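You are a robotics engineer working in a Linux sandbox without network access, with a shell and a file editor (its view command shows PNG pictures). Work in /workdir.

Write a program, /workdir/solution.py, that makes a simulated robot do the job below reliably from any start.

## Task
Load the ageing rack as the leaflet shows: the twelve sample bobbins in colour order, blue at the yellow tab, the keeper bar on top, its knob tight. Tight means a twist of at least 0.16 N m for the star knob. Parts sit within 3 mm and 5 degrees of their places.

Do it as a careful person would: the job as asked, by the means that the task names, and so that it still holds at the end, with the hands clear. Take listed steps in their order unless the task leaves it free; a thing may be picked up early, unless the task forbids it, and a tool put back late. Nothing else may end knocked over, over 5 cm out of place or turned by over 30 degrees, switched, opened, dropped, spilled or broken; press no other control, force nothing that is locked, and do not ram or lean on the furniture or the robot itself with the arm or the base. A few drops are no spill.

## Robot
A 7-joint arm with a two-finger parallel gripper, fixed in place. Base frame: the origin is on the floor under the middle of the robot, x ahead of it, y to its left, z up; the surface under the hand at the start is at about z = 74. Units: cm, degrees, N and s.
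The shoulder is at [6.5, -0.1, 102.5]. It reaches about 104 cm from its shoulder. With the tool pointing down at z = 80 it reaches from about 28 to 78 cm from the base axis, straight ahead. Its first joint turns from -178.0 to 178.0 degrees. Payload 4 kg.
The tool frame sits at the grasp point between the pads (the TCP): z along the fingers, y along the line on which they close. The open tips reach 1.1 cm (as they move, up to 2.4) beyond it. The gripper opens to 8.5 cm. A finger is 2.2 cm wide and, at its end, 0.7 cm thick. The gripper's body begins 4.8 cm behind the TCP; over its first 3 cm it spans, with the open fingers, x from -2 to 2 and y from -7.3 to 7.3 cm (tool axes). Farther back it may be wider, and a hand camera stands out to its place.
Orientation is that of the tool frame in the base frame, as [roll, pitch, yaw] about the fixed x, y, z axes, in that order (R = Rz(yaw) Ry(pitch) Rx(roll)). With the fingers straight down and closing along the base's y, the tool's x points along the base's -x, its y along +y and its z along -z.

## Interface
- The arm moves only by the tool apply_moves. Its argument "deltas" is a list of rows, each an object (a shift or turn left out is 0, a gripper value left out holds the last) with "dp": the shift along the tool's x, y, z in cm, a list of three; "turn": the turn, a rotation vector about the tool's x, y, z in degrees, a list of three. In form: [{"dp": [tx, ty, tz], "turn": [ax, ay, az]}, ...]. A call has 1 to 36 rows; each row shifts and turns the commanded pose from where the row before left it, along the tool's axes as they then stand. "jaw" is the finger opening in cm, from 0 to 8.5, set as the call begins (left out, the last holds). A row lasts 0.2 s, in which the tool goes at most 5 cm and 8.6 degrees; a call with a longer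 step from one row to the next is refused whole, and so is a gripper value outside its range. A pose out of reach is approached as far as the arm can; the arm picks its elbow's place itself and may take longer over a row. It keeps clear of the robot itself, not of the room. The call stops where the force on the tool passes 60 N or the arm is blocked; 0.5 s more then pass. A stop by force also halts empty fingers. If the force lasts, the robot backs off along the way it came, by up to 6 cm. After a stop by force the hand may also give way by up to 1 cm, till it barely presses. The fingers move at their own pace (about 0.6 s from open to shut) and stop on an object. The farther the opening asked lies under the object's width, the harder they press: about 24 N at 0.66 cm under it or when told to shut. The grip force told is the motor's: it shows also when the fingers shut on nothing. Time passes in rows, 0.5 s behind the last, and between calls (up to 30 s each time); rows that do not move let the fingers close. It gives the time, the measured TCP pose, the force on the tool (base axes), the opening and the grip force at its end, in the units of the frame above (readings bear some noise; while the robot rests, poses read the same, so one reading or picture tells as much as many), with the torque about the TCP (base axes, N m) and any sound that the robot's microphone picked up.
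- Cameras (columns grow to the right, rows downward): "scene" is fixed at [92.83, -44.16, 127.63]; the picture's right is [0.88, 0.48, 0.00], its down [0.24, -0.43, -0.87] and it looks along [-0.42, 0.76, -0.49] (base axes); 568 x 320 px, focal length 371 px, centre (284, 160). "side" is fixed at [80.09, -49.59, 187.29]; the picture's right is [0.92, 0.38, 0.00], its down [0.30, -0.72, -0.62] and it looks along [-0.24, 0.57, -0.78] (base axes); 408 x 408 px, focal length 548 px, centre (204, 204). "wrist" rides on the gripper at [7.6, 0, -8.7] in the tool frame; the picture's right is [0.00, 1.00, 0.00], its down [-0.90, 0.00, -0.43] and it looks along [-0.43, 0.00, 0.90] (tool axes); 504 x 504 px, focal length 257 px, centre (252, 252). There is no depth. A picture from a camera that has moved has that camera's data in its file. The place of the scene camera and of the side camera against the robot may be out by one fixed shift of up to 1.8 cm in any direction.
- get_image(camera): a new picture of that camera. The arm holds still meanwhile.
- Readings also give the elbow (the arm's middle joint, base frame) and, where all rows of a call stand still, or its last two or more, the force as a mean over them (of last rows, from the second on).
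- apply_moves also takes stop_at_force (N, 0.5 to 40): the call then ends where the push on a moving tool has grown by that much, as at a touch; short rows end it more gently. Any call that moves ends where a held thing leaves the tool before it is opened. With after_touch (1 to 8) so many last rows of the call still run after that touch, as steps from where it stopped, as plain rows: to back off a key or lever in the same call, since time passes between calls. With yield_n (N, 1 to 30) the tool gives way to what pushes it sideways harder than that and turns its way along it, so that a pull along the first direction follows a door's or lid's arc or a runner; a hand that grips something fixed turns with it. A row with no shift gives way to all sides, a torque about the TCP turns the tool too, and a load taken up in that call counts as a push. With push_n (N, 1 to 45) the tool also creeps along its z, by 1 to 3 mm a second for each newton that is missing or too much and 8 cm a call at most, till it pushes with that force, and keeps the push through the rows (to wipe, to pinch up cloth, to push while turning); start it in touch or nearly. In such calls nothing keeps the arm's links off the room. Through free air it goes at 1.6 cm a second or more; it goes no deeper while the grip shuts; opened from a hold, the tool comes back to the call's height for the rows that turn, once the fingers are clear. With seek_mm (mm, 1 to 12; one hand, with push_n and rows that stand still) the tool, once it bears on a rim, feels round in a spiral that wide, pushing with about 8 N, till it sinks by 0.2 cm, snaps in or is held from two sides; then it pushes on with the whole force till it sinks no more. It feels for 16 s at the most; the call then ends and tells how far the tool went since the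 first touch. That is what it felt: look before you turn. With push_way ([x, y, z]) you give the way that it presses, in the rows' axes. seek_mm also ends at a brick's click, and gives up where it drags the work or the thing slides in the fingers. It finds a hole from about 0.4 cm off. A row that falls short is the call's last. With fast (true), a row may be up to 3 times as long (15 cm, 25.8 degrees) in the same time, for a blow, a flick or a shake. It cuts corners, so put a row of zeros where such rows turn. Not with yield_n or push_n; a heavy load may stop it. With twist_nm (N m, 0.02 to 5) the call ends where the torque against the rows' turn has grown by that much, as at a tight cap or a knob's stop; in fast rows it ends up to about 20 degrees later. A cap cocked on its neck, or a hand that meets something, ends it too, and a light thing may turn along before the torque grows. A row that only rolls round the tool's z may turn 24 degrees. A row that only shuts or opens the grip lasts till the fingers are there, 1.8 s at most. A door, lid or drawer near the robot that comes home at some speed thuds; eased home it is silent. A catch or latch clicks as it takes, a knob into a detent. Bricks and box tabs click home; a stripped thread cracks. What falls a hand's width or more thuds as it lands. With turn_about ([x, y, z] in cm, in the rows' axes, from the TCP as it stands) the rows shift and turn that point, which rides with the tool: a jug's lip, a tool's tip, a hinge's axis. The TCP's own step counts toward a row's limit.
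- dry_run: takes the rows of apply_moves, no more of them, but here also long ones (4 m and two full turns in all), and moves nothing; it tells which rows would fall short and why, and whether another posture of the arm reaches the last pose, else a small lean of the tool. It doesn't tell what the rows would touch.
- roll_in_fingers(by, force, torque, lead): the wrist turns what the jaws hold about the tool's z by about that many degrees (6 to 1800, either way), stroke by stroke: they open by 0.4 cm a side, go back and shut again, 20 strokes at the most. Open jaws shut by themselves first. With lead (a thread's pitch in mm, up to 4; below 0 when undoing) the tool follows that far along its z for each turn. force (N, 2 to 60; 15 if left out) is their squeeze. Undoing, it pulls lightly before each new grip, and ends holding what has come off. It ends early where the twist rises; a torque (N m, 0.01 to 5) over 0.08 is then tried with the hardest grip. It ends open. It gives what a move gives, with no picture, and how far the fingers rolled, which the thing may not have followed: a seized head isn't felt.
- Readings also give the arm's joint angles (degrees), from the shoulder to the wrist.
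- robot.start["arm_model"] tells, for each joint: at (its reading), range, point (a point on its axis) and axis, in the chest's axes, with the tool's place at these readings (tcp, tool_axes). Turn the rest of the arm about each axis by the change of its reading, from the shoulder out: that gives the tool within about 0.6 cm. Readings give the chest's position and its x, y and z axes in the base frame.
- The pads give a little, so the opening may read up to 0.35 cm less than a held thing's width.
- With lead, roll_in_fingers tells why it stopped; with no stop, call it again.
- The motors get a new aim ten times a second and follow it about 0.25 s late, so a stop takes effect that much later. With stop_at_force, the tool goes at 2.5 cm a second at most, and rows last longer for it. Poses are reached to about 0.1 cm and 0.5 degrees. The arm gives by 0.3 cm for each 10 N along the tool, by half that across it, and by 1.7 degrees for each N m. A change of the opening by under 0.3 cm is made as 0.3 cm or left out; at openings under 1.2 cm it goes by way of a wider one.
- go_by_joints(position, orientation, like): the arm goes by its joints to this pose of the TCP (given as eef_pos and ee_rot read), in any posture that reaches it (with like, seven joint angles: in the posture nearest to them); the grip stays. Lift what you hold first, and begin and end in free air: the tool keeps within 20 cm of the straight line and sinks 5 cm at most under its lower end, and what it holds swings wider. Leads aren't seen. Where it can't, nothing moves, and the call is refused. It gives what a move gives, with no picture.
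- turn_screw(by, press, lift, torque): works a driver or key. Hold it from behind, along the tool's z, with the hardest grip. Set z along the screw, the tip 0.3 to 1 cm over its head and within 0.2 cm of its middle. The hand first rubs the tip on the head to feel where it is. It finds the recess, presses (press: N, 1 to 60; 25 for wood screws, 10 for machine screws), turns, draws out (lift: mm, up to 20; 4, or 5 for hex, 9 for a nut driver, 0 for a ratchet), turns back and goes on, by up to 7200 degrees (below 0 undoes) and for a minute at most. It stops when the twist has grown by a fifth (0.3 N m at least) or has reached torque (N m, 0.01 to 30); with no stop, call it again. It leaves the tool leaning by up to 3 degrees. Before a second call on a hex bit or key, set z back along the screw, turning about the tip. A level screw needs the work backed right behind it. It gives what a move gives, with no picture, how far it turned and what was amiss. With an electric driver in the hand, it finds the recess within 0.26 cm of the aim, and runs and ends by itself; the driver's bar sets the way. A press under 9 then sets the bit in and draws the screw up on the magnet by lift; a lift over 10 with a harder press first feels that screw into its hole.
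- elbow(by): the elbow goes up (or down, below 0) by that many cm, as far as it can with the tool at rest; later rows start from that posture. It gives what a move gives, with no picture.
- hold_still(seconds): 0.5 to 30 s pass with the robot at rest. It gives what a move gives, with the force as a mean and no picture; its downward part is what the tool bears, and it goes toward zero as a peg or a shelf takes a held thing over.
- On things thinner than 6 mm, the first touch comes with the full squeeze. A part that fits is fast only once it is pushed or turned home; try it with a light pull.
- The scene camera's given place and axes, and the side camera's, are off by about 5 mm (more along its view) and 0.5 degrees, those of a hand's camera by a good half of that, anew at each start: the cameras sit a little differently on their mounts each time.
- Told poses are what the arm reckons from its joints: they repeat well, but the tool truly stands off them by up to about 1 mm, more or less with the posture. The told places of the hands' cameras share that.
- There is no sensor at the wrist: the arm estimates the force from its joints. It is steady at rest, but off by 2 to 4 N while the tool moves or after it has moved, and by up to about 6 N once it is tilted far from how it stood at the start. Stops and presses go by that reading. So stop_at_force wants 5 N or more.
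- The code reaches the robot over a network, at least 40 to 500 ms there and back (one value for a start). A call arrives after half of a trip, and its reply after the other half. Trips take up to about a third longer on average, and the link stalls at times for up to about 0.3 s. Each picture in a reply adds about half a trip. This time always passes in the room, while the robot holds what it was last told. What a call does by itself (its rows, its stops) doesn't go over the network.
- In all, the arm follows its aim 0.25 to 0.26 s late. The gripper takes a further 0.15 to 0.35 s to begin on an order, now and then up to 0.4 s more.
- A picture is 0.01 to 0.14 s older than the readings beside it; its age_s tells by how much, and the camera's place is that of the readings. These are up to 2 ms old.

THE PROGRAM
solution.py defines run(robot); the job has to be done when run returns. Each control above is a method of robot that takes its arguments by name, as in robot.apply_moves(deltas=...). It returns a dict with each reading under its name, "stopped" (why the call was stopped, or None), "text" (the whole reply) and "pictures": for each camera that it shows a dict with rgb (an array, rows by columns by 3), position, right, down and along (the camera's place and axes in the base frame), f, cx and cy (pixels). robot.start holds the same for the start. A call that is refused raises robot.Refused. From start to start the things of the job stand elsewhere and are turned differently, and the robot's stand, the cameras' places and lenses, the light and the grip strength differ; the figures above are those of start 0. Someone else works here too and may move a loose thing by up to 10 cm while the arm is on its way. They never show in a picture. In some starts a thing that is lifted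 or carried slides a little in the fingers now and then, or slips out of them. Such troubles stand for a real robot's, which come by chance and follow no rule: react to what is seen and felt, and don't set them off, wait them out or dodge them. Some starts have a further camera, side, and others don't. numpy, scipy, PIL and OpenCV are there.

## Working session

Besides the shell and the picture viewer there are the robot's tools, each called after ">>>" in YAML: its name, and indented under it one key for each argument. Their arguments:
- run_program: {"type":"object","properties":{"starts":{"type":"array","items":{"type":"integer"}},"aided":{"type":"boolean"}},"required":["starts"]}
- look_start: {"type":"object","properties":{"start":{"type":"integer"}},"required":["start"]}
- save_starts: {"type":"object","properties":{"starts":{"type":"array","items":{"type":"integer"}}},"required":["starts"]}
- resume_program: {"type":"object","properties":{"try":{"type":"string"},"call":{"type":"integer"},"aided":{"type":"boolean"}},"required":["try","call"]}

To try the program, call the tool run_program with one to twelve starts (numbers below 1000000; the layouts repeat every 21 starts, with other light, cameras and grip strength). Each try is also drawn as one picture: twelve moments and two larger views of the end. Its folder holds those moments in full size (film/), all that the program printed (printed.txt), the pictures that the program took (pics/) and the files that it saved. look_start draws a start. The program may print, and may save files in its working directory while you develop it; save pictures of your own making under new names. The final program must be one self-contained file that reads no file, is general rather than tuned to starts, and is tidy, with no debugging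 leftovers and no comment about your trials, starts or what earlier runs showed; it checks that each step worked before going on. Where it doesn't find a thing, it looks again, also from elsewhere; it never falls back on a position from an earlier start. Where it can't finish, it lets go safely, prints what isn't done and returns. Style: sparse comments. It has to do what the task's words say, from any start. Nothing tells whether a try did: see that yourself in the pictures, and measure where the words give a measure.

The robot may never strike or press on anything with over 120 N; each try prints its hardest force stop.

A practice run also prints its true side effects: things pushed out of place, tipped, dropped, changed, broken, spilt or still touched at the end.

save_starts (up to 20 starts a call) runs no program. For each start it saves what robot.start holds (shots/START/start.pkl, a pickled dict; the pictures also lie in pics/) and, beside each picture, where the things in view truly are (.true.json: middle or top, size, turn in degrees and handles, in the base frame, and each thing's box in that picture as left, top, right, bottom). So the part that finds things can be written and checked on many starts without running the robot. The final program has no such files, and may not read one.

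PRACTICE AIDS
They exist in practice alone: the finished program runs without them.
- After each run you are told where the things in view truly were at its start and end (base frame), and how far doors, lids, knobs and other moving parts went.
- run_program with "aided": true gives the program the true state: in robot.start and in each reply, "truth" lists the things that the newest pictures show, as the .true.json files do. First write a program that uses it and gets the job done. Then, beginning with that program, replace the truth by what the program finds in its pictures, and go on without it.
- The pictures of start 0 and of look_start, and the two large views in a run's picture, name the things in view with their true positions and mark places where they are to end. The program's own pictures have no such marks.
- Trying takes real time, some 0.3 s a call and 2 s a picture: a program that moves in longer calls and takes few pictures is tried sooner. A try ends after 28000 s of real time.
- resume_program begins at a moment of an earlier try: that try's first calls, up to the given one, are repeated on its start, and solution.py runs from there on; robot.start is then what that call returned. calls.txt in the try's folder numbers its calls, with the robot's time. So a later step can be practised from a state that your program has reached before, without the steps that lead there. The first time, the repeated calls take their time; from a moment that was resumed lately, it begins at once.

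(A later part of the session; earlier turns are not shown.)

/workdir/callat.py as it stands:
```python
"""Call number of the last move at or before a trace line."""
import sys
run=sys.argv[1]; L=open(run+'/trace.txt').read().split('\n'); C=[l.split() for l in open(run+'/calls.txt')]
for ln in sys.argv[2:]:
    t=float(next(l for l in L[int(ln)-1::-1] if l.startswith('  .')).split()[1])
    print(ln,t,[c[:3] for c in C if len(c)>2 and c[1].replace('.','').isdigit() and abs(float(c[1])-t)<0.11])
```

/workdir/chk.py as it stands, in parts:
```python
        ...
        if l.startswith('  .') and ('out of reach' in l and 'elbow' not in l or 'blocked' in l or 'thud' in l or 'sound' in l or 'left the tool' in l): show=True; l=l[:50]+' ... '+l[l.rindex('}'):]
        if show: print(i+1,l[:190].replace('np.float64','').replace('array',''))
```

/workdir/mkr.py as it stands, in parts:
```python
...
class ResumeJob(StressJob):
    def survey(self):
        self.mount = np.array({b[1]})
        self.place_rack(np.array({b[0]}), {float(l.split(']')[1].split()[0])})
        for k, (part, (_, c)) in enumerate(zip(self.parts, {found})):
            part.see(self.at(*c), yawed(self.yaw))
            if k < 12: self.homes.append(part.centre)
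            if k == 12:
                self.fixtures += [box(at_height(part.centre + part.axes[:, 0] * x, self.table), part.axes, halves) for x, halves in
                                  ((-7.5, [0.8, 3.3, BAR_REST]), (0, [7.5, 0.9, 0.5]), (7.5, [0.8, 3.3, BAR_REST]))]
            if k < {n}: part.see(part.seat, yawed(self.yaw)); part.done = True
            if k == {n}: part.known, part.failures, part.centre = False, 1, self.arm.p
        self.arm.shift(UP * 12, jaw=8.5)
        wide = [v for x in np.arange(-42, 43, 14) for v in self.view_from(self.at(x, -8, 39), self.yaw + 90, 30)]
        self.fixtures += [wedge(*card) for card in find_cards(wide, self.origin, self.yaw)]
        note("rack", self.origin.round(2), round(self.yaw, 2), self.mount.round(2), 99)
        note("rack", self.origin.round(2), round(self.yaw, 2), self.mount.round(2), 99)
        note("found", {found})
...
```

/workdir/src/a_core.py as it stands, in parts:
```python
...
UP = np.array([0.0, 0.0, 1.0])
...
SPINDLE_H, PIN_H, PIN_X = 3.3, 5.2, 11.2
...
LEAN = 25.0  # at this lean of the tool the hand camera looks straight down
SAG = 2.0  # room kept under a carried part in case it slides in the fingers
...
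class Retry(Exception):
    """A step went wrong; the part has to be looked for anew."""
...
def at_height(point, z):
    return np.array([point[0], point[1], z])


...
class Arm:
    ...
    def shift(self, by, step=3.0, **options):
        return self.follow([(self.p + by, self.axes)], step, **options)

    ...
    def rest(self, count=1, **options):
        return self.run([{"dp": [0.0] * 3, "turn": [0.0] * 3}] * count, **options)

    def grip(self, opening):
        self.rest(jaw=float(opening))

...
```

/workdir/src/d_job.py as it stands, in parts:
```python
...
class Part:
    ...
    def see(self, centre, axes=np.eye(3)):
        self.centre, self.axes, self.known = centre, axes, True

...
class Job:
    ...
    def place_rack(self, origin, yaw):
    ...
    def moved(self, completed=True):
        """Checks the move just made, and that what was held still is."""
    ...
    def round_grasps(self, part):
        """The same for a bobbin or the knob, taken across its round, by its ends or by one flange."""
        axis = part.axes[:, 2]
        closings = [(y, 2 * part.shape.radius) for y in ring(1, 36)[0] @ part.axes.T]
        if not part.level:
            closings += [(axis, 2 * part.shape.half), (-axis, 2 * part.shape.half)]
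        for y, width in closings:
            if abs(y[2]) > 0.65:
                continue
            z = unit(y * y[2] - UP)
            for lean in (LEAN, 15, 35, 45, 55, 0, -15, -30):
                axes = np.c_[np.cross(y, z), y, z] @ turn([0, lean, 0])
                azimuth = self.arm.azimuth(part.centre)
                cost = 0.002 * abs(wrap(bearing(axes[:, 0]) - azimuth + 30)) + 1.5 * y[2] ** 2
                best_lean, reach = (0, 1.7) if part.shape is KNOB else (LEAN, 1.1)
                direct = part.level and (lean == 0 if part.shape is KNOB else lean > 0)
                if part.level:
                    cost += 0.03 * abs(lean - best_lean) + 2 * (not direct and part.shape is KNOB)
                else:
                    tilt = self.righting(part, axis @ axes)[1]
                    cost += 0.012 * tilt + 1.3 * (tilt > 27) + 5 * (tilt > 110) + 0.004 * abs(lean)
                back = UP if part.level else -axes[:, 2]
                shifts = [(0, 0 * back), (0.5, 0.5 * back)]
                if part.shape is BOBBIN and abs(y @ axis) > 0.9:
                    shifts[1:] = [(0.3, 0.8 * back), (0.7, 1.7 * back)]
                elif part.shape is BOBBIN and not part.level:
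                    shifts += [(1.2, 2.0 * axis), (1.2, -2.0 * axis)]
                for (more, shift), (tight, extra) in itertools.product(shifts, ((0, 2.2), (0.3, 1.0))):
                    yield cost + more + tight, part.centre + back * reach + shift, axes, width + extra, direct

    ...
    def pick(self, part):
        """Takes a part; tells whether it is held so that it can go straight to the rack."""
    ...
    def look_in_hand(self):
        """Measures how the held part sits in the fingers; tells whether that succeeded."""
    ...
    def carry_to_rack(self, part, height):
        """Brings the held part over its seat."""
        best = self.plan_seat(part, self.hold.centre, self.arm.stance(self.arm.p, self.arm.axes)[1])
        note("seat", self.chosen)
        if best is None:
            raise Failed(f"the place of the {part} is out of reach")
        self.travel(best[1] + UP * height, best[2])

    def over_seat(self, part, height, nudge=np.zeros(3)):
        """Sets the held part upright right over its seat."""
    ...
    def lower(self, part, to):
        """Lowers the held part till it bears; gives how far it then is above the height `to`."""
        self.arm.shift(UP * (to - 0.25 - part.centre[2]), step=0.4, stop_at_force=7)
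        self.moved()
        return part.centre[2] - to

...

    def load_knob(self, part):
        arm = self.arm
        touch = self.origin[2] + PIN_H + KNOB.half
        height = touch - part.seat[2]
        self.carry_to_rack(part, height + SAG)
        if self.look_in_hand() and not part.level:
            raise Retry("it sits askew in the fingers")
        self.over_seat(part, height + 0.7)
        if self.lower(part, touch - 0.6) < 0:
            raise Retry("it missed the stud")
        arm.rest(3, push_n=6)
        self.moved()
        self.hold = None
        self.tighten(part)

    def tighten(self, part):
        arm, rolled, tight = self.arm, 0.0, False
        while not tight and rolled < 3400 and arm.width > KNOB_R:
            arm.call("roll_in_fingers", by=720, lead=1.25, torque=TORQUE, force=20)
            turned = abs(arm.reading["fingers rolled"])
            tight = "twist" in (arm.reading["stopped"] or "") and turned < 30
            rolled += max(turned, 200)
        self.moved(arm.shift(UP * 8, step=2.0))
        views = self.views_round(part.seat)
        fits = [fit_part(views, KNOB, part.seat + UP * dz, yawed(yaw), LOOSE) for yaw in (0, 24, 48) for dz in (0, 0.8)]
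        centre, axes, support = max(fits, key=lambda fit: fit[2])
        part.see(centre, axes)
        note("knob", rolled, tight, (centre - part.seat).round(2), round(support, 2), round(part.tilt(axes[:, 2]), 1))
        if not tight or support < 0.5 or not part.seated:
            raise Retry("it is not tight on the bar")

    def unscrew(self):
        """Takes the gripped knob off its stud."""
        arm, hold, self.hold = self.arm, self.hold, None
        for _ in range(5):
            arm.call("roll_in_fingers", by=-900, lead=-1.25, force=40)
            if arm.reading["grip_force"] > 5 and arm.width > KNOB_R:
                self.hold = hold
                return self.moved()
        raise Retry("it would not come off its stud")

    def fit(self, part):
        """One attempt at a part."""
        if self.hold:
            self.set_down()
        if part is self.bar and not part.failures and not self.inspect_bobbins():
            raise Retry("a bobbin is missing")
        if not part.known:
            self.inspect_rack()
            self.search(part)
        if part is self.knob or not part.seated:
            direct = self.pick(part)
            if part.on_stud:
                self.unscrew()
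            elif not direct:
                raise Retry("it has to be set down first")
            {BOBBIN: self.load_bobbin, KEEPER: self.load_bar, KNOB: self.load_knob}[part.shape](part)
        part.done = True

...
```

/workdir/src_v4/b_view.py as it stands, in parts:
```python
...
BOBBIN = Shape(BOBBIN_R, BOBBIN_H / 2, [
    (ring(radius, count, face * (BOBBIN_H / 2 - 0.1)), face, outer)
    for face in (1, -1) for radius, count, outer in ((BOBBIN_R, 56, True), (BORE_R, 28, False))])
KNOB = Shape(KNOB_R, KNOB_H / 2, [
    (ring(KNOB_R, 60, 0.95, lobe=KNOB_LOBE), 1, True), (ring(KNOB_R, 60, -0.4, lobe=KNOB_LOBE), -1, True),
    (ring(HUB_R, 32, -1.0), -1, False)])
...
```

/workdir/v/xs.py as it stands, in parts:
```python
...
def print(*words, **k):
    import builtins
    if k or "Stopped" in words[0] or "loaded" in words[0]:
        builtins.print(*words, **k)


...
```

```bash
cd /workdir && sed -n '1237,1248p;1269,1280p;1319,1330p;1369,1390p' runs/037_start3/trace.txt | sed 's/np.float64//g; s/ err \[[^]]*\] \[[^]]*\]//; s/out of reach, approached as far as the arm can//' | cut -c1-330; grep -l "lead': -1.25" runs/*/trace.txt
```

```text
grasp knob ((0.0, 1.13), array([ 0.,  0., -0.])) ((1.7), (5.86, True)) {}
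travel (0.81, 8.17, 5.0, None)
  . 1801.7 [52.29 29.47 91.39] hl [ 0. -0. -0.] q [ 41  39  16  76 -11  67 -24] F [-0.7, 0.3, -0.5] w 5.88 0.1 {'jaw': 5.86}
  . 1803.0 [52.23 29.38 86.77] hl [0. 0. 0.] q [ 40  42  15  80 -12  60 -23] F [0.3, -0.3, -0.6] w 5.88 0.1 {}
  . 1805.4 [52.21 29.44 82.82] hl [ 0.  0. -0.] q [ 40  45  14  82 -12  54 -23] F [0.7, 1.1, -0.1] w 5.88 0.0 {'stop_at_force': 8}
  . 1807.4 [52.21 29.44 82.82] hl [ 0.  0. -0.] q [ 41  45  14  82 -12  55 -23] F [0.6, 0.0, 0.2] w 3.8 42.6 {'jaw': 0.0}
  . 1874.6 [52.25 29.41 83.21] hl [-34.  -0.  -0.] q [ 42  45  17  82 -14  55 -55] F [0.5, 0.9, 0.2] w 5.64 0.0 {'roll_in_fingers': {'by': -900, 'lead': -1.25, 'force': 40}} fingers rolled: -381.0 strokes: 7
  . 1887.5 [52.29 29.39 83.21] hl [-29.   0.  -0.] q [ 41  45  16  82 -13  55 -51] F [0.6, -0.2, 0.3] w 5.6 0.1 {'roll_in_fingers': {'by': -900, 'lead': -1.25, 'force': 40}} fingers rolled: -6.0 strokes: 2 stopped: it turns too hard, or the strokes slip, at about 1.12 N m
  . 1952.0 [52.2  29.43 83.52] hl [-74.  -0.  -0.] q [ 46  45  24  82 -21  57 -91] F [1.7, 1.5, 0.0] w 5.72 0.1 {'roll_in_fingers': {'by': -900, 'lead': -1.25, 'force': 40}} fingers rolled: -355.0 strokes: 7 stopped: it turns too hard, or the strokes slip, at about 1.10 N m
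  . 1965.1 [52.19 29.44 83.56] hl [-59.  -0.  -0.] q [ 44  45  20  82 -17  56 -78] F [1.1, -0.3, -0.4] w 5.72 0.0 {'roll_in_fingers': {'by': -900, 'lead': -1.25, 'force': 40}} fingers rolled: -16.0 strokes: 2 stopped: it turns too hard, or the strokes slip, at about 1.09 N m
  . 1997.2 [52.2  29.36 83.55] hl [-90.   1.  -0.] q [  48   46   28   82  -23   58 -105] F [1.4, 0.3, 0.0] w 5.68 0.2 {'roll_in_fingers': {'by': -900, 'lead': -1.25, 'force': 40}} fingers rolled: -61.0 strokes: 4 stopped: it turns too hard, or the strokes slip, at about 1.10 N m
RETRY knob it would not come off its stud
grasp knob ((0.01, 1.13), array([-2.,  0., -0.])) ((1.7), (5.86, True)) {}
travel (0.81, 8.18, 5.0, None)
  . 2035.3 [52.25 29.42 91.39] hl [-2. -0.  0.] q [ 40  39  13  76  -9  66 -28] F [0.5, 0.1, -0.8] w 5.88 0.1 {'jaw': 5.86}
  . 2036.6 [52.24 29.43 86.9 ] hl [-3.  0.  0.] q [ 39  42  13  80 -10  60 -28] F [1.0, 0.7, -0.5] w 5.88 0.1 {}
  . 2039.0 [52.23 29.41 82.86] hl [-3.  0.  0.] q [ 39  45  12  82 -10  54 -27] F [1.4, -1.1, -0.7] w 5.88 0.0 {'stop_at_force': 8}
  . 2041.1 [52.23 29.41 82.86] hl [-3.  0.  0.] q [ 39  44  12  82 -10  54 -27] F [0.7, -0.2, 2.7] w 3.76 42.5 {'jaw': 0.0}
  . 2074.9 [52.08 29.48 82.96] hl [-25.   0.   0.] q [ 42  45  16  83 -14  54 -47] F [0.6, 0.2, 0.7] w 5.64 0.1 {'roll_in_fingers': {'by': -900, 'lead': -1.25, 'force': 40}} fingers rolled: -96.0 strokes: 4 stopped: it turns too hard, or the strokes slip, at about 1.16 N m
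  . 2089.8 [51.91 29.5  82.99] hl [2. 0. 0.] q [ 38  44   8  83  -7  53 -25] F [1.1, 0.4, -0.1] w 5.72 0.0 {'roll_in_fingers': {'by': -900, 'lead': -1.25, 'force': 40}} fingers rolled: -21.0 strokes: 2 stopped: it turns too hard, or the strokes slip, at about 1.16 N m
  . 2124.6 [51.96 29.82 83.13] hl [-17.   0.   1.] q [ 40  44  12  83 -10  53 -42] F [0.2, -0.3, 0.9] w 5.64 0.0 {'roll_in_fingers': {'by': -900, 'lead': -1.25, 'force': 40}} fingers rolled: -96.0 strokes: 4 stopped: it turns too hard, or the strokes slip, at about 1.16 N m
  . 2138.9 [51.94 29.67 83.12] hl [10.  0. -0.] q [ 36  44   5  82  -4  54 -20] F [0.5, -0.2, -1.1] w 5.72 0.1 {'roll_in_fingers': {'by': -900, 'lead': -1.25, 'force': 40}} fingers rolled: -21.0 strokes: 2 stopped: it turns too hard, or the strokes slip, at about 1.15 N m
  . 2173.7 [52.31 29.72 83.21] hl [11.  0. -0.] q [ 35  44   3  82  -3  54 -20] F [1.1, -1.4, 0.6] w 5.72 0.1 {'roll_in_fingers': {'by': -900, 'lead': -1.25, 'force': 40}} fingers rolled: -116.0 strokes: 4 stopped: it turns too hard, or the strokes slip, at about 1.16 N m
RETRY knob it would not come off its stud
grasp knob ((0.01, 1.09), array([-1.,  0., -0.])) ((1.7), (5.86, True)) {}
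travel (0.81, 8.29, 5.0, None)
  . 2240.9 [52.4  29.73 91.4 ] hl [-1. -0. -0.] q [ 34  39   4  76  -2  66 -32] F [-0.5, -0.3, 0.3] w 5.92 0.0 {'jaw': 5.86}
  . 2242.2 [52.57 29.75 86.89] hl [-2.  0.  0.] q [ 34  42   3  79  -3  59 -32] F [1.1, 0.8, 1.0] w 5.92 0.1 {}
  . 2244.7 [52.52 29.75 82.83] hl [-1.  0. -0.] q [ 34  45   3  81  -3  54 -32] F [0.3, 0.5, 2.2] w 5.92 0.0 {'stop_at_force': 8}
  . 2246.7 [52.52 29.75 82.83] hl [-1.  0. -0.] q [ 34  45   3  81  -3  54 -32] F [0.3, 0.3, 2.2] w 3.76 42.9 {'jaw': 0.0}
  . 2259.4 [52.45 29.76 82.87] hl [10.  0. -0.] q [ 33  45   0  81   0  54 -23] F [0.2, -0.5, 1.2] w 5.6 0.1 {'roll_in_fingers': {'by': -900, 'lead': -1.25, 'force': 40}} fingers rolled: -7.0 strokes: 2 stopped: it turns too hard, or the strokes slip, at about 1.21 N m
  . 2293.3 [52.4  29.71 82.92] hl [-17.   0.  -0.] q [ 37  45   7  82  -6  54 -45] F [0.3, 0.3, -0.9] w 5.72 0.2 {'roll_in_fingers': {'by': -900, 'lead': -1.25, 'force': 40}} fingers rolled: -89.0 strokes: 4 stopped: it turns too hard, or the strokes slip, at about 1.14 N m
  . 2307.3 [52.5  29.71 82.95] hl [ 9.  0. -0.] q [ 33  45   0  81   0  54 -24] F [-0.1, 0.6, 0.5] w 5.68 0.0 {'roll_in_fingers': {'by': -900, 'lead': -1.25, 'force': 40}} fingers rolled: -21.0 strokes: 2 stopped: it turns too hard, or the strokes slip, at about 1.18 N m
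  . 2353.0 [52.43 29.89 83.27] hl [47.  2. -1.] q [ 27  44 -10  83   9  52   8] F [1.1, 2.2, 0.3] w 0.0 34.1 {'roll_in_fingers': {'by': -900, 'lead': -1.25, 'force': 40}} fingers rolled: -145.0 strokes: 4 stopped: the grip shut on nothing
  . 2355.3 [52.44 29.88 83.27] hl [47.  2. -1.] q [ 27  44 -10  83   9  52   8] F [1.1, 2.3, 0.4] w 0.0 34.1 {'roll_in_fingers': {'by': -900, 'lead': -1.25, 'force': 40}} fingers rolled: 0.0 strokes: 0 stopped: the jaws are shut, and hold nothing
RETRY knob it would not come off its stud
grasp knob ((0.01, 1.1), array([-3.,  0., -0.])) ((1.7), (5.86, True)) {}
travel (0.81, 8.02, 5.0, None)
  . 2421.7 [51.27 26.72 91.41] hl [-3. -0. -0.] q [ 31  36   1  81  -1  63 -33] F [0.1, -0.5, -1.0] w 5.88 0.1 {'jaw': 5.86}
  . 2423.1 [51.45 26.71 86.9 ] hl [-3.  0.  0.] q [ 31  39   1  85  -1  56 -32] F [-0.1, 0.1, 0.1] w 5.88 0.1 {}
  . 2425.5 [51.38 26.7  82.87] hl [-3.  0.  0.] q [ 31  42   1  87  -1  51 -32] F [0.8, -1.1, 1.1] w 5.88 0.1 {'stop_at_force': 8}
  . 2427.7 [51.38 26.7  82.87] hl [-3.  0.  0.] q [ 31  42   1  87  -1  51 -32] F [0.5, -0.9, 0.8] w 3.8 42.4 {'jaw': 0.0}
  . 2441.0 [51.26 26.72 82.92] hl [ 9. -0.  0.] q [ 29  42  -2  87   2  51 -22] F [-1.0, 0.1, 1.5] w 5.64 0.1 {'roll_in_fingers': {'by': -900, 'lead': -1.25, 'force': 40}} fingers rolled: -13.0 strokes: 2 stopped: it turns too hard, or the strokes slip, at about 1.19 N m
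  . 2455.0 [51.36 26.81 82.93] hl [35. -0. -0.] q [25 43 -9 86  8 52 -2] F [-0.9, 0.7, 0.1] w 5.68 0.0 {'roll_in_fingers': {'by': -900, 'lead': -1.25, 'force': 40}} fingers rolled: -21.0 strokes: 2 stopped: it turns too hard, or the strokes slip, at about 1.15 N m
  . 2507.0 [51.22 27.2  83.86] hl [-132.    0.    1.] q [  3  54 -54  85  47  66 162] F [0.1, 1.0, 0.2] w 3.84 42.9 {'roll_in_fingers': {'by': -900, 'lead': -1.25, 'force': 40}} fingers rolled: -551.0 strokes: 5 stopped: it has come off its thread and is still held
seat ((0.94, 0.37), array([53.,  0., -0.]))
travel (0.5, 1.56, 7.9, None)
  . 2508.8 [51.22 27.2  86.59] hl [-132.    0.    1.] q [  3  52 -56  83  45  69 163] F [0.3, -1.0, -0.9] w 3.84 42.4 {}
  . 2511.3 [51.31 26.69 84.98] hl [53.  0. -0.] q [   1   90 -116   83   93  116  175] F [-0.1, -0.2, 0.0] w 3.84 42.3 {} : row 6 (row 6: joint 6, 7 at its end (1 is at the shoulder); short by 0.0 cm and 5.0 degrees)
RETRY knob the arm was held up
SET DOWN knob
UNTANGLE [   1.   90. -116.   83.   93.  116.  175.]
  . 2513.1 [51.3  27.11 93.88] hl [-101.    0.   -0.] q [   2   83 -117   79   88  118  175] F [-0.3, 0.4, -0.2] w 3.84 42.3 {} : row 4 (row 4: joint 6, 7 at its end (1 is at the shoulder); short by 1.9 cm and 0.0 degrees)
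  . 2514.9 [ 43.7   22.7  103.88] hl [-102.    0.   -0.] q [  -8   61 -110   84   61  110  172] F [-0.7, 0.9, -1.0] w 3.84 43.1 {}
  . 2517.3 [ 39.41  25.39 104.89] hl [-130.    1.   10.] q [ -2  43 -90  87  50  99 144] F [0.5, 0.2, -1.3] w 3.84 42.3 {'go_by_joints': {'position': [39.40234184310704, 25.364959164828168, 104.90531818228031], 'like': [-1.7417238022295667, 44.0, -91.33333333333333, 86.75, 51.08333333333333, 100.16666666666667, 143.4166666666666
  . 2519.9 [ 37.03  26.22 105.66] hl [196.  -8.  13.] q [  5  29 -72  89  41  90 115] F [0.0, 0.2, -0.5] w 3.84 42.3 {'go_by_joints': {'position': [37.02404759198464, 26.255528783123093, 105.69036632462675], 'like': [4.816552395540867, 29.209618943233423, -73.06666666666666, 89.39999999999999, 40.86666666666667, 90.1333333333333
  . 2522.4 [ 36.59  26.42 106.36] hl [158. -16.   2.] q [ 12  18 -54  92  30  80  86] F [0.7, -1.0, 0.2] w 3.84 43.0 {'go_by_joints': {'position': [36.566161367705334, 26.427721661455685, 106.37454773890022], 'like': [11.374828593311303, 17.9, -54.8, 92.05, 30.65, 80.1, 86.05], 'orientation': [-178.35106822814652, 15.54676849847
  . 2524.9 [ 38.    26.4  106.86] hl [116.  -8. -13.] q [ 17  11 -37  95  20  70  58] F [0.0, 0.5, -0.3] w 3.84 43.0 {'go_by_joints': {'position': [37.994530642051004, 26.436806014160673, 106.889789065761], 'like': [17.933104791081735, 10.609618943233421, -36.53333333333333, 94.7, 20.433333333333337, 70.06666666666666, 57.366666
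runs/037_start3/trace.txt
```

```bash
cd /workdir && cp solution.py final_v2.py && python callat.py runs/037_start3 1242 && cat > solution.py <<'E'
def show(tag, r):
    print(tag, r["clock"], r["eef_pos"], r["ee_rot"], r["contact_force"], r["moment"], r["gripper_width"], r["stopped"], r.get("fingers rolled"))
def knob(robot):
    for cam in ("wrist", "scene"):
        for t in robot.get_image(camera=cam)["truth"]:
            if "knob" in t["name"] or "rack" in t["name"]:
                print("   ", t["name"], t["centre"], t["tilt"], t["yaw"])
def run(robot):
    show("start", robot.start); knob(robot)
    r = robot.apply_moves(deltas=[{"dp": [0, 0, -0.15]}] * 8, stop_at_force=6)
    show("pull", r); knob(robot)
    show("press", robot.apply_moves(deltas=[{"dp": [0, 0, 0]}] * 3, push_n=6)); knob(robot)
    for _ in range(5):
        r = robot.roll_in_fingers(by=720, lead=1.25, torque=0.28, force=20)
        show("roll", r)
    knob(robot)
E
```

```text
1242 1807.4 [['890', '1807.4', 's']]
```

>>> resume_program:
  try: "037_start3"
  call: 890
  aided: true

```text
start 3: the program ran to its end; ended at 2035 s after 15 calls; force stops 0; side effects: none; picture: runs/038_start3/film.png
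truly, at the start (base frame, cm): blue sample bobbin middle [72.6, 7.2, 75.8], turned -127.0 degrees; orange sample bobbin middle [39.0, 51.6, 75.8], turned -113.0 degrees; green sample bobbin middle [83.2, 12.1, 75.8], turned -147.0 degrees; brown sample bobbin middle [27.3, 54.6, 75.8], turned -146.0 degrees; grey sample bobbin middle [68.9, 14.9, 75.8], turned -123.0 degrees; white sample bobbin middle [21.8, 35.7, 75.8], turned 100.0 degrees; red sample bobbin middle [26.3, 64.4, 75.8], turned 163.0 degrees; black sample bobbin middle [76.5, -4.2, 75.8], turned -114.0 degrees; yellow sample bobbin middle [76.1, 19.5, 75.8], turned -55.0 degrees; purple sample bobbin middle [28.5, 43.5, 75.8], turned -8.0 degrees; pink sample bobbin middle [62.2, 7.5, 75.8], turned -107.0 degrees; teal sample bobbin middle [19.4, 48.2, 75.8], turned -48.0 degrees; keeper bar middle [39.1, 21.5, 75.6], turned -49.0 degrees; star knob middle [53.9, 1.7, 75.0], turned -113.0 degrees; ageing rack middle [51.6, 30.4, 77.2], turned -45.0 degrees
truly, at the end (base frame, cm): blue sample bobbin middle [45.2, 42.1, 77.0], turned -176.0 degrees; orange sample bobbin middle [49.0, 38.0, 77.0], turned -156.0 degrees; green sample bobbin middle [52.9, 33.9, 77.0], turned -52.0 degrees; brown sample bobbin middle [56.7, 29.9, 77.0], turned -27.0 degrees; grey sample bobbin middle [60.6, 25.8, 77.0], turned -144.0 degrees; white sample bobbin middle [64.4, 21.7, 77.0], turned -66.0 degrees; red sample bobbin middle [40.0, 37.2, 77.0], turned -67.0 degrees; black sample bobbin middle [43.8, 33.1, 77.0], turned 30.0 degrees; yellow sample bobbin middle [47.6, 29.0, 77.0], turned 45.0 degrees; purple sample bobbin middle [51.5, 24.9, 77.0], turned -105.0 degrees; pink sample bobbin middle [55.3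, 20.9, 77.0], turned -75.0 degrees; teal sample bobbin middle [59.2, 16.8, 77.0], turned 163.0 degrees; keeper bar middle [52.2, 29.4, 79.2], turned -47.0 degrees; star knob middle [52.2, 29.4, 80.6], turned -35.0 degrees; ageing rack middle [51.5, 30.2, 77.2], turned -47.0 degrees; leaflet middle [66.4, 59.5, 87.3], turned -48.0 degrees
start 1807.4 [52.26, 29.47, 82.92] [179.8, -0.1, -0.1] [0.6, 0.0, 0.2] [-0.03, 0.17, -0.11] 3.8 None None
    star knob [52.2, 29.5, 81.4] 0 -52.0
    ageing rack [51.5, 30.2, 77.2] 0 -47.0
    star knob [52.2, 29.5, 81.4] 0 -52.0
    ageing rack [51.5, 30.2, 77.2] 0 -47.0
pull 1810.0 [52.27, 29.47, 82.94] [179.8, -0.1, -0.1] [0.2, 0.7, 0.8] [-0.15, 0.03, -0.1] 3.8 stopped in row 4: the force on the tool changed by as much as was asked; the commanded pose now lies on the row's line, as far along as the tool got None
    star knob [52.2, 29.5, 81.4] 0 -52.0
    ageing rack [51.5, 30.2, 77.2] 0 -47.0
    star knob [52.2, 29.5, 81.4] 0 -52.0
    ageing rack [51.5, 30.2, 77.2] 0 -47.0
press 1812.5 [52.3, 29.49, 82.91] [179.8, -0.1, -0.1] [-1.9, -0.5, 7.3] [-0.15, 0.0, -0.11] 3.8 None None
    star knob [52.2, 29.5, 81.4] 0 -52.0
    ageing rack [51.5, 30.2, 77.2] 0 -47.0
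    star knob [52.2, 29.5, 81.4] 0 -52.0
    ageing rack [51.5, 30.2, 77.2] 0 -47.0
roll 1873.9 [52.27, 29.5, 82.74] [179.1, -0.9, 0.3] [1.0, 0.4, -0.4] [-0.09, 0.22, -0.26] 5.68 None 720.0
roll 1937.9 [52.26, 29.47, 82.48] [179.2, -0.5, -0.7] [1.2, -0.9, -0.3] [0.11, 0.19, -0.07] 5.64 None 720.0
roll 2008.3 [52.19, 29.46, 82.35] [179.2, -0.5, 8.8] [0.7, -0.2, -0.4] [-0.03, 0.17, -0.22] 5.56 the twist at the wrist rose to the torque asked for 701.0
roll 2021.5 [52.21, 29.45, 82.34] [179.5, -0.3, 2.0] [-0.3, -0.1, 0.4] [-0.13, -0.11, -0.2] 5.6 the twist at the wrist rose to the torque asked for 1.0
roll 2033.9 [52.19, 29.44, 82.34] [179.8, -0.2, -1.8] [0.7, 0.2, -0.9] [-0.05, -0.01, -0.18] 5.64 the twist at the wrist rose to the torque asked for 1.0
    star knob [52.2, 29.4, 80.6] 0 -35.0
    ageing rack [51.5, 30.2, 77.2] 0 -47.0
    star knob [52.2, 29.4, 80.6] 0 -35.0
    ageing rack [51.5, 30.2, 77.2] 0 -47.0
```

```bash
cd /workdir && python - <<'E'
d=open('src/d_job.py').read()
old=d[d.index("    def load_knob(self, part):"):d.index("    def tighten(self, part):")]
new='''    def load_knob(self, part):
        caught = part.on_stud and not self.arm.shift(UP * 1.2, step=0.15, stop_at_force=6)
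        if not caught:
            touch = self.origin[2] + PIN_H + KNOB.half
            height = touch - part.seat[2]
            self.carry_to_rack(part, height + SAG)
            if self.look_in_hand() and not part.level:
                raise Retry("it sits askew in the fingers")
            self.over_seat(part, height + 0.7)
            if self.lower(part, touch - 0.6) < 0:
                raise Retry("it missed the stud")
        self.arm.rest(3, push_n=6)
        self.moved()
        self.hold = None
        self.tighten(part)

'''
d=d.replace(old,new)
d=d.replace(d[d.index("    def unscrew(self):"):d.index("    def fit(self, part):")],"")
old=d[d.index("        if part is self.knob or not part.seated:"):d.index("            {BOBBIN: self.load_bobbin")]
new='''        if part.on_stud:
            part.see(at_height(part.seat, part.centre[2]))
        if part is self.knob or not part.seated:
            if not self.pick(part):
                raise Retry("it has to be set down first")
'''
d=d.replace(old,new)
d=d.replace("for lean in (LEAN, 15, 35, 45, 55, 0, -15, -30):","for lean in (0,) if part.on_stud else (LEAN, 15, 35, 45, 55, 0, -15, -30):")
open('src/d_job.py','w').write(d)
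E
sed -n '/    def fit(self, part):/,/def withdraw/p' src/d_job.py
python mkr.py runs/037_start3 13 'DROPS = {}' && python - <<'E'
# resume with the knob gripped on the stud: let go of it first, and start from the rack's true pose
s=open('/workdir/solution.py').read()
s=s.replace("        self.arm.shift(UP * 12, jaw=8.5)\n","        self.arm.grip(6.0)\n        self.arm.shift(UP * 12)\n        self.place_rack(np.array([52.2, 29.45, self.origin[2]]), -47.0)\n")
open('/workdir/solution.py','w').write(s)
E
python -m py_compile solution.py
```

```text
    def fit(self, part):
        """One attempt at a part."""
        if self.hold:
            self.set_down()
        if part is self.bar and not part.failures and not self.inspect_bobbins():
            raise Retry("a bobbin is missing")
        if not part.known:
            self.inspect_rack()
            self.search(part)
        if part.on_stud:
            part.see(at_height(part.seat, part.centre[2]))
        if part is self.knob or not part.seated:
            if not self.pick(part):
                raise Retry("it has to be set down first")
            {BOBBIN: self.load_bobbin, KEEPER: self.load_bar, KNOB: self.load_knob}[part.shape](part)
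        part.done = True

    def withdraw(self):
1698 solution.py
```

>>> resume_program:
  try: "037_start3"
  call: 890
  aided: true

```text
start 3: the program ran to its end; ended at 2099 s after 53 calls; force stops 0; side effects: none; picture: runs/039_start3/film.png
truly, at the start (base frame, cm): blue sample bobbin middle [72.6, 7.2, 75.8], turned -127.0 degrees; orange sample bobbin middle [39.0, 51.6, 75.8], turned -113.0 degrees; green sample bobbin middle [83.2, 12.1, 75.8], turned -147.0 degrees; brown sample bobbin middle [27.3, 54.6, 75.8], turned -146.0 degrees; grey sample bobbin middle [68.9, 14.9, 75.8], turned -123.0 degrees; white sample bobbin middle [21.8, 35.7, 75.8], turned 100.0 degrees; red sample bobbin middle [26.3, 64.4, 75.8], turned 163.0 degrees; black sample bobbin middle [76.5, -4.2, 75.8], turned -114.0 degrees; yellow sample bobbin middle [76.1, 19.5, 75.8], turned -55.0 degrees; purple sample bobbin middle [28.5, 43.5, 75.8], turned -8.0 degrees; pink sample bobbin middle [62.2, 7.5, 75.8], turned -107.0 degrees; teal sample bobbin middle [19.4, 48.2, 75.8], turned -48.0 degrees; keeper bar middle [39.1, 21.5, 75.6], turned -49.0 degrees; star knob middle [53.9, 1.7, 75.0], turned -113.0 degrees; ageing rack middle [51.6, 30.4, 77.2], turned -45.0 degrees
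truly, at the end (base frame, cm): blue sample bobbin middle [45.2, 42.1, 77.0], turned -176.0 degrees; orange sample bobbin middle [49.1, 38.1, 77.0], turned -156.0 degrees; green sample bobbin middle [52.9, 34.0, 77.0], turned -53.0 degrees; brown sample bobbin middle [56.7, 29.9, 77.0], turned -25.0 degrees; grey sample bobbin middle [60.6, 25.9, 77.0], turned -143.0 degrees; white sample bobbin middle [64.4, 21.8, 77.0], turned -65.0 degrees; red sample bobbin middle [40.0, 37.2, 77.0], turned -67.0 degrees; black sample bobbin middle [43.8, 33.1, 77.0], turned 30.0 degrees; yellow sample bobbin middle [47.7, 29.0, 77.0], turned 45.0 degrees; purple sample bobbin middle [51.5, 25.0, 77.0], turned -105.0 degrees; pink sample bobbin middle [55.4, 20.9, 77.0], turned -75.0 degrees; teal sample bobbin middle [59.2, 16.8, 77.0], turned 163.0 degrees; keeper bar middle [52.2, 29.5, 79.2], turned -46.0 degrees; star knob middle [52.2, 29.5, 80.6], turned -33.0 degrees; ageing rack middle [51.5, 30.2, 77.2], turned -47.0 degrees; leaflet middle [66.4, 59.5, 87.3], turned -48.0 degrees
The rack is loaded and its knob is tight.
```

```bash
cd /workdir && cp -r src src_v5 && cat final.py && python final.py && wc -l solution.py && ls
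```

```text
"""Builds the final solution.py from src, without the tracing."""
import ast,glob,re
s=''.join(open(f).read() for f in sorted(glob.glob('src/[a-d]_*.py')))
s=s.replace("best, least, chosen = (cost, *option[1:]), cost, (round(float(cost), 2), round(gap, 2))","best, least = (cost, *option[1:]), cost")
s=s.replace("best, least, chosen = stops, cost, (round(float(cost), 2), round(gap, 2), height, detour)","best, least = stops, cost")
lines=s.split('\n'); kill=set()
for n in ast.walk(ast.parse(s)):
    if isinstance(n,ast.Expr) and isinstance(n.value,ast.Call) and getattr(n.value.func,'id','') in ('note','trace'):
        kill|=set(range(n.lineno,n.end_lineno+1))
s='\n'.join(l for i,l in enumerate(lines,1) if i not in kill and 'self.chosen' not in l)
s=re.sub(r'\n{4,}','\n\n\n',s).rstrip('\n')+'\n'
t=ast.parse(s)
open('solution.py','w').write(s)
# unused names
names=[n.id for n in ast.walk(t) if isinstance(n,ast.Name) and isinstance(n.ctx,ast.Load)]+[n.attr for n in ast.walk(t) if isinstance(n,ast.Attribute) and isinstance(n.ctx,ast.Load)]
for n in ast.walk(t):
    if isinstance(n,(ast.FunctionDef,ast.ClassDef)) and n.name not in names and not n.name.startswith('__'): print('unused def',n.name)
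    if isinstance(n,ast.Attribute) and isinstance(n.ctx,ast.Store) and n.attr not in names: print('unused attr',n.attr)
    if isinstance(n,ast.alias) and (n.asname or n.name) not in names: print('unused import',n.name)
    if isinstance(n,ast.FunctionDef):
        loads={m.id for m in ast.walk(n) if isinstance(m,ast.Name) and isinstance(m.ctx,ast.Load)}
        st={m.id for m in ast.walk(n) if isinstance(m,ast.Name) and isinstance(m.ctx,ast.Store)}|{a.arg for a in n.args.args}
        if st-loads-{'_','self'}: print('unused in',n.name,st-loads-{'_','self'})
for n in t.body:
    if isinstance(n,ast.Assign):
        for m in ast.walk(n):
            if isinstance(m,ast.Name) and isinstance(m.ctx,ast.Store) and m.id not in names: print('unused const',m.id)
print(s.count('\n'),'lines; long:',[i for i,l in enumerate(s.split('\n'),1) if len(l)>120], re.findall(r'.*(?:note\(|trace|open\(|truth|chosen).*',s))
1584 lines; long: [] ['            cost += 1.5 * sum(np.trace(axes.T @ other) > 2.85 for other in tried)']
1584 solution.py
__pycache__
ba0.py
cal.pkl
callat.py
chk.py
chk2.sh
col.pkl
ds.py
ds2.py
exp_base.py
final.py
final_v1.py
final_v2.py
lib.py
mk.sh
mkr.py
mks.sh
nav.py
pics
runs
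shots
solution.py
src
src_v0
src_v1
src_v2
src_v3
src_v4
src_v5
start0
t1.py
t10.py
t11.py
t12.py
t13.py
t14.py
t15.py
t2.py
t3.py
t4.py
t5.py
t6.py
t7.py
t8.py
t9.py
t_card.py
t_ds.py
t_err.py
t_feat.py
t_feat2.py
t_ff.py
t_fl.py
t_fv.py
t_g.py
t_hand.py
t_kv.py
t_ly.py
t_mc.py
t_prof.py
t_q.py
t_rest.py
t_rk.py
t_rs.py
t_seat.py
t_sv.py
t_w.py
tools_view.py
trace.txt
v
x_start1.npy
```

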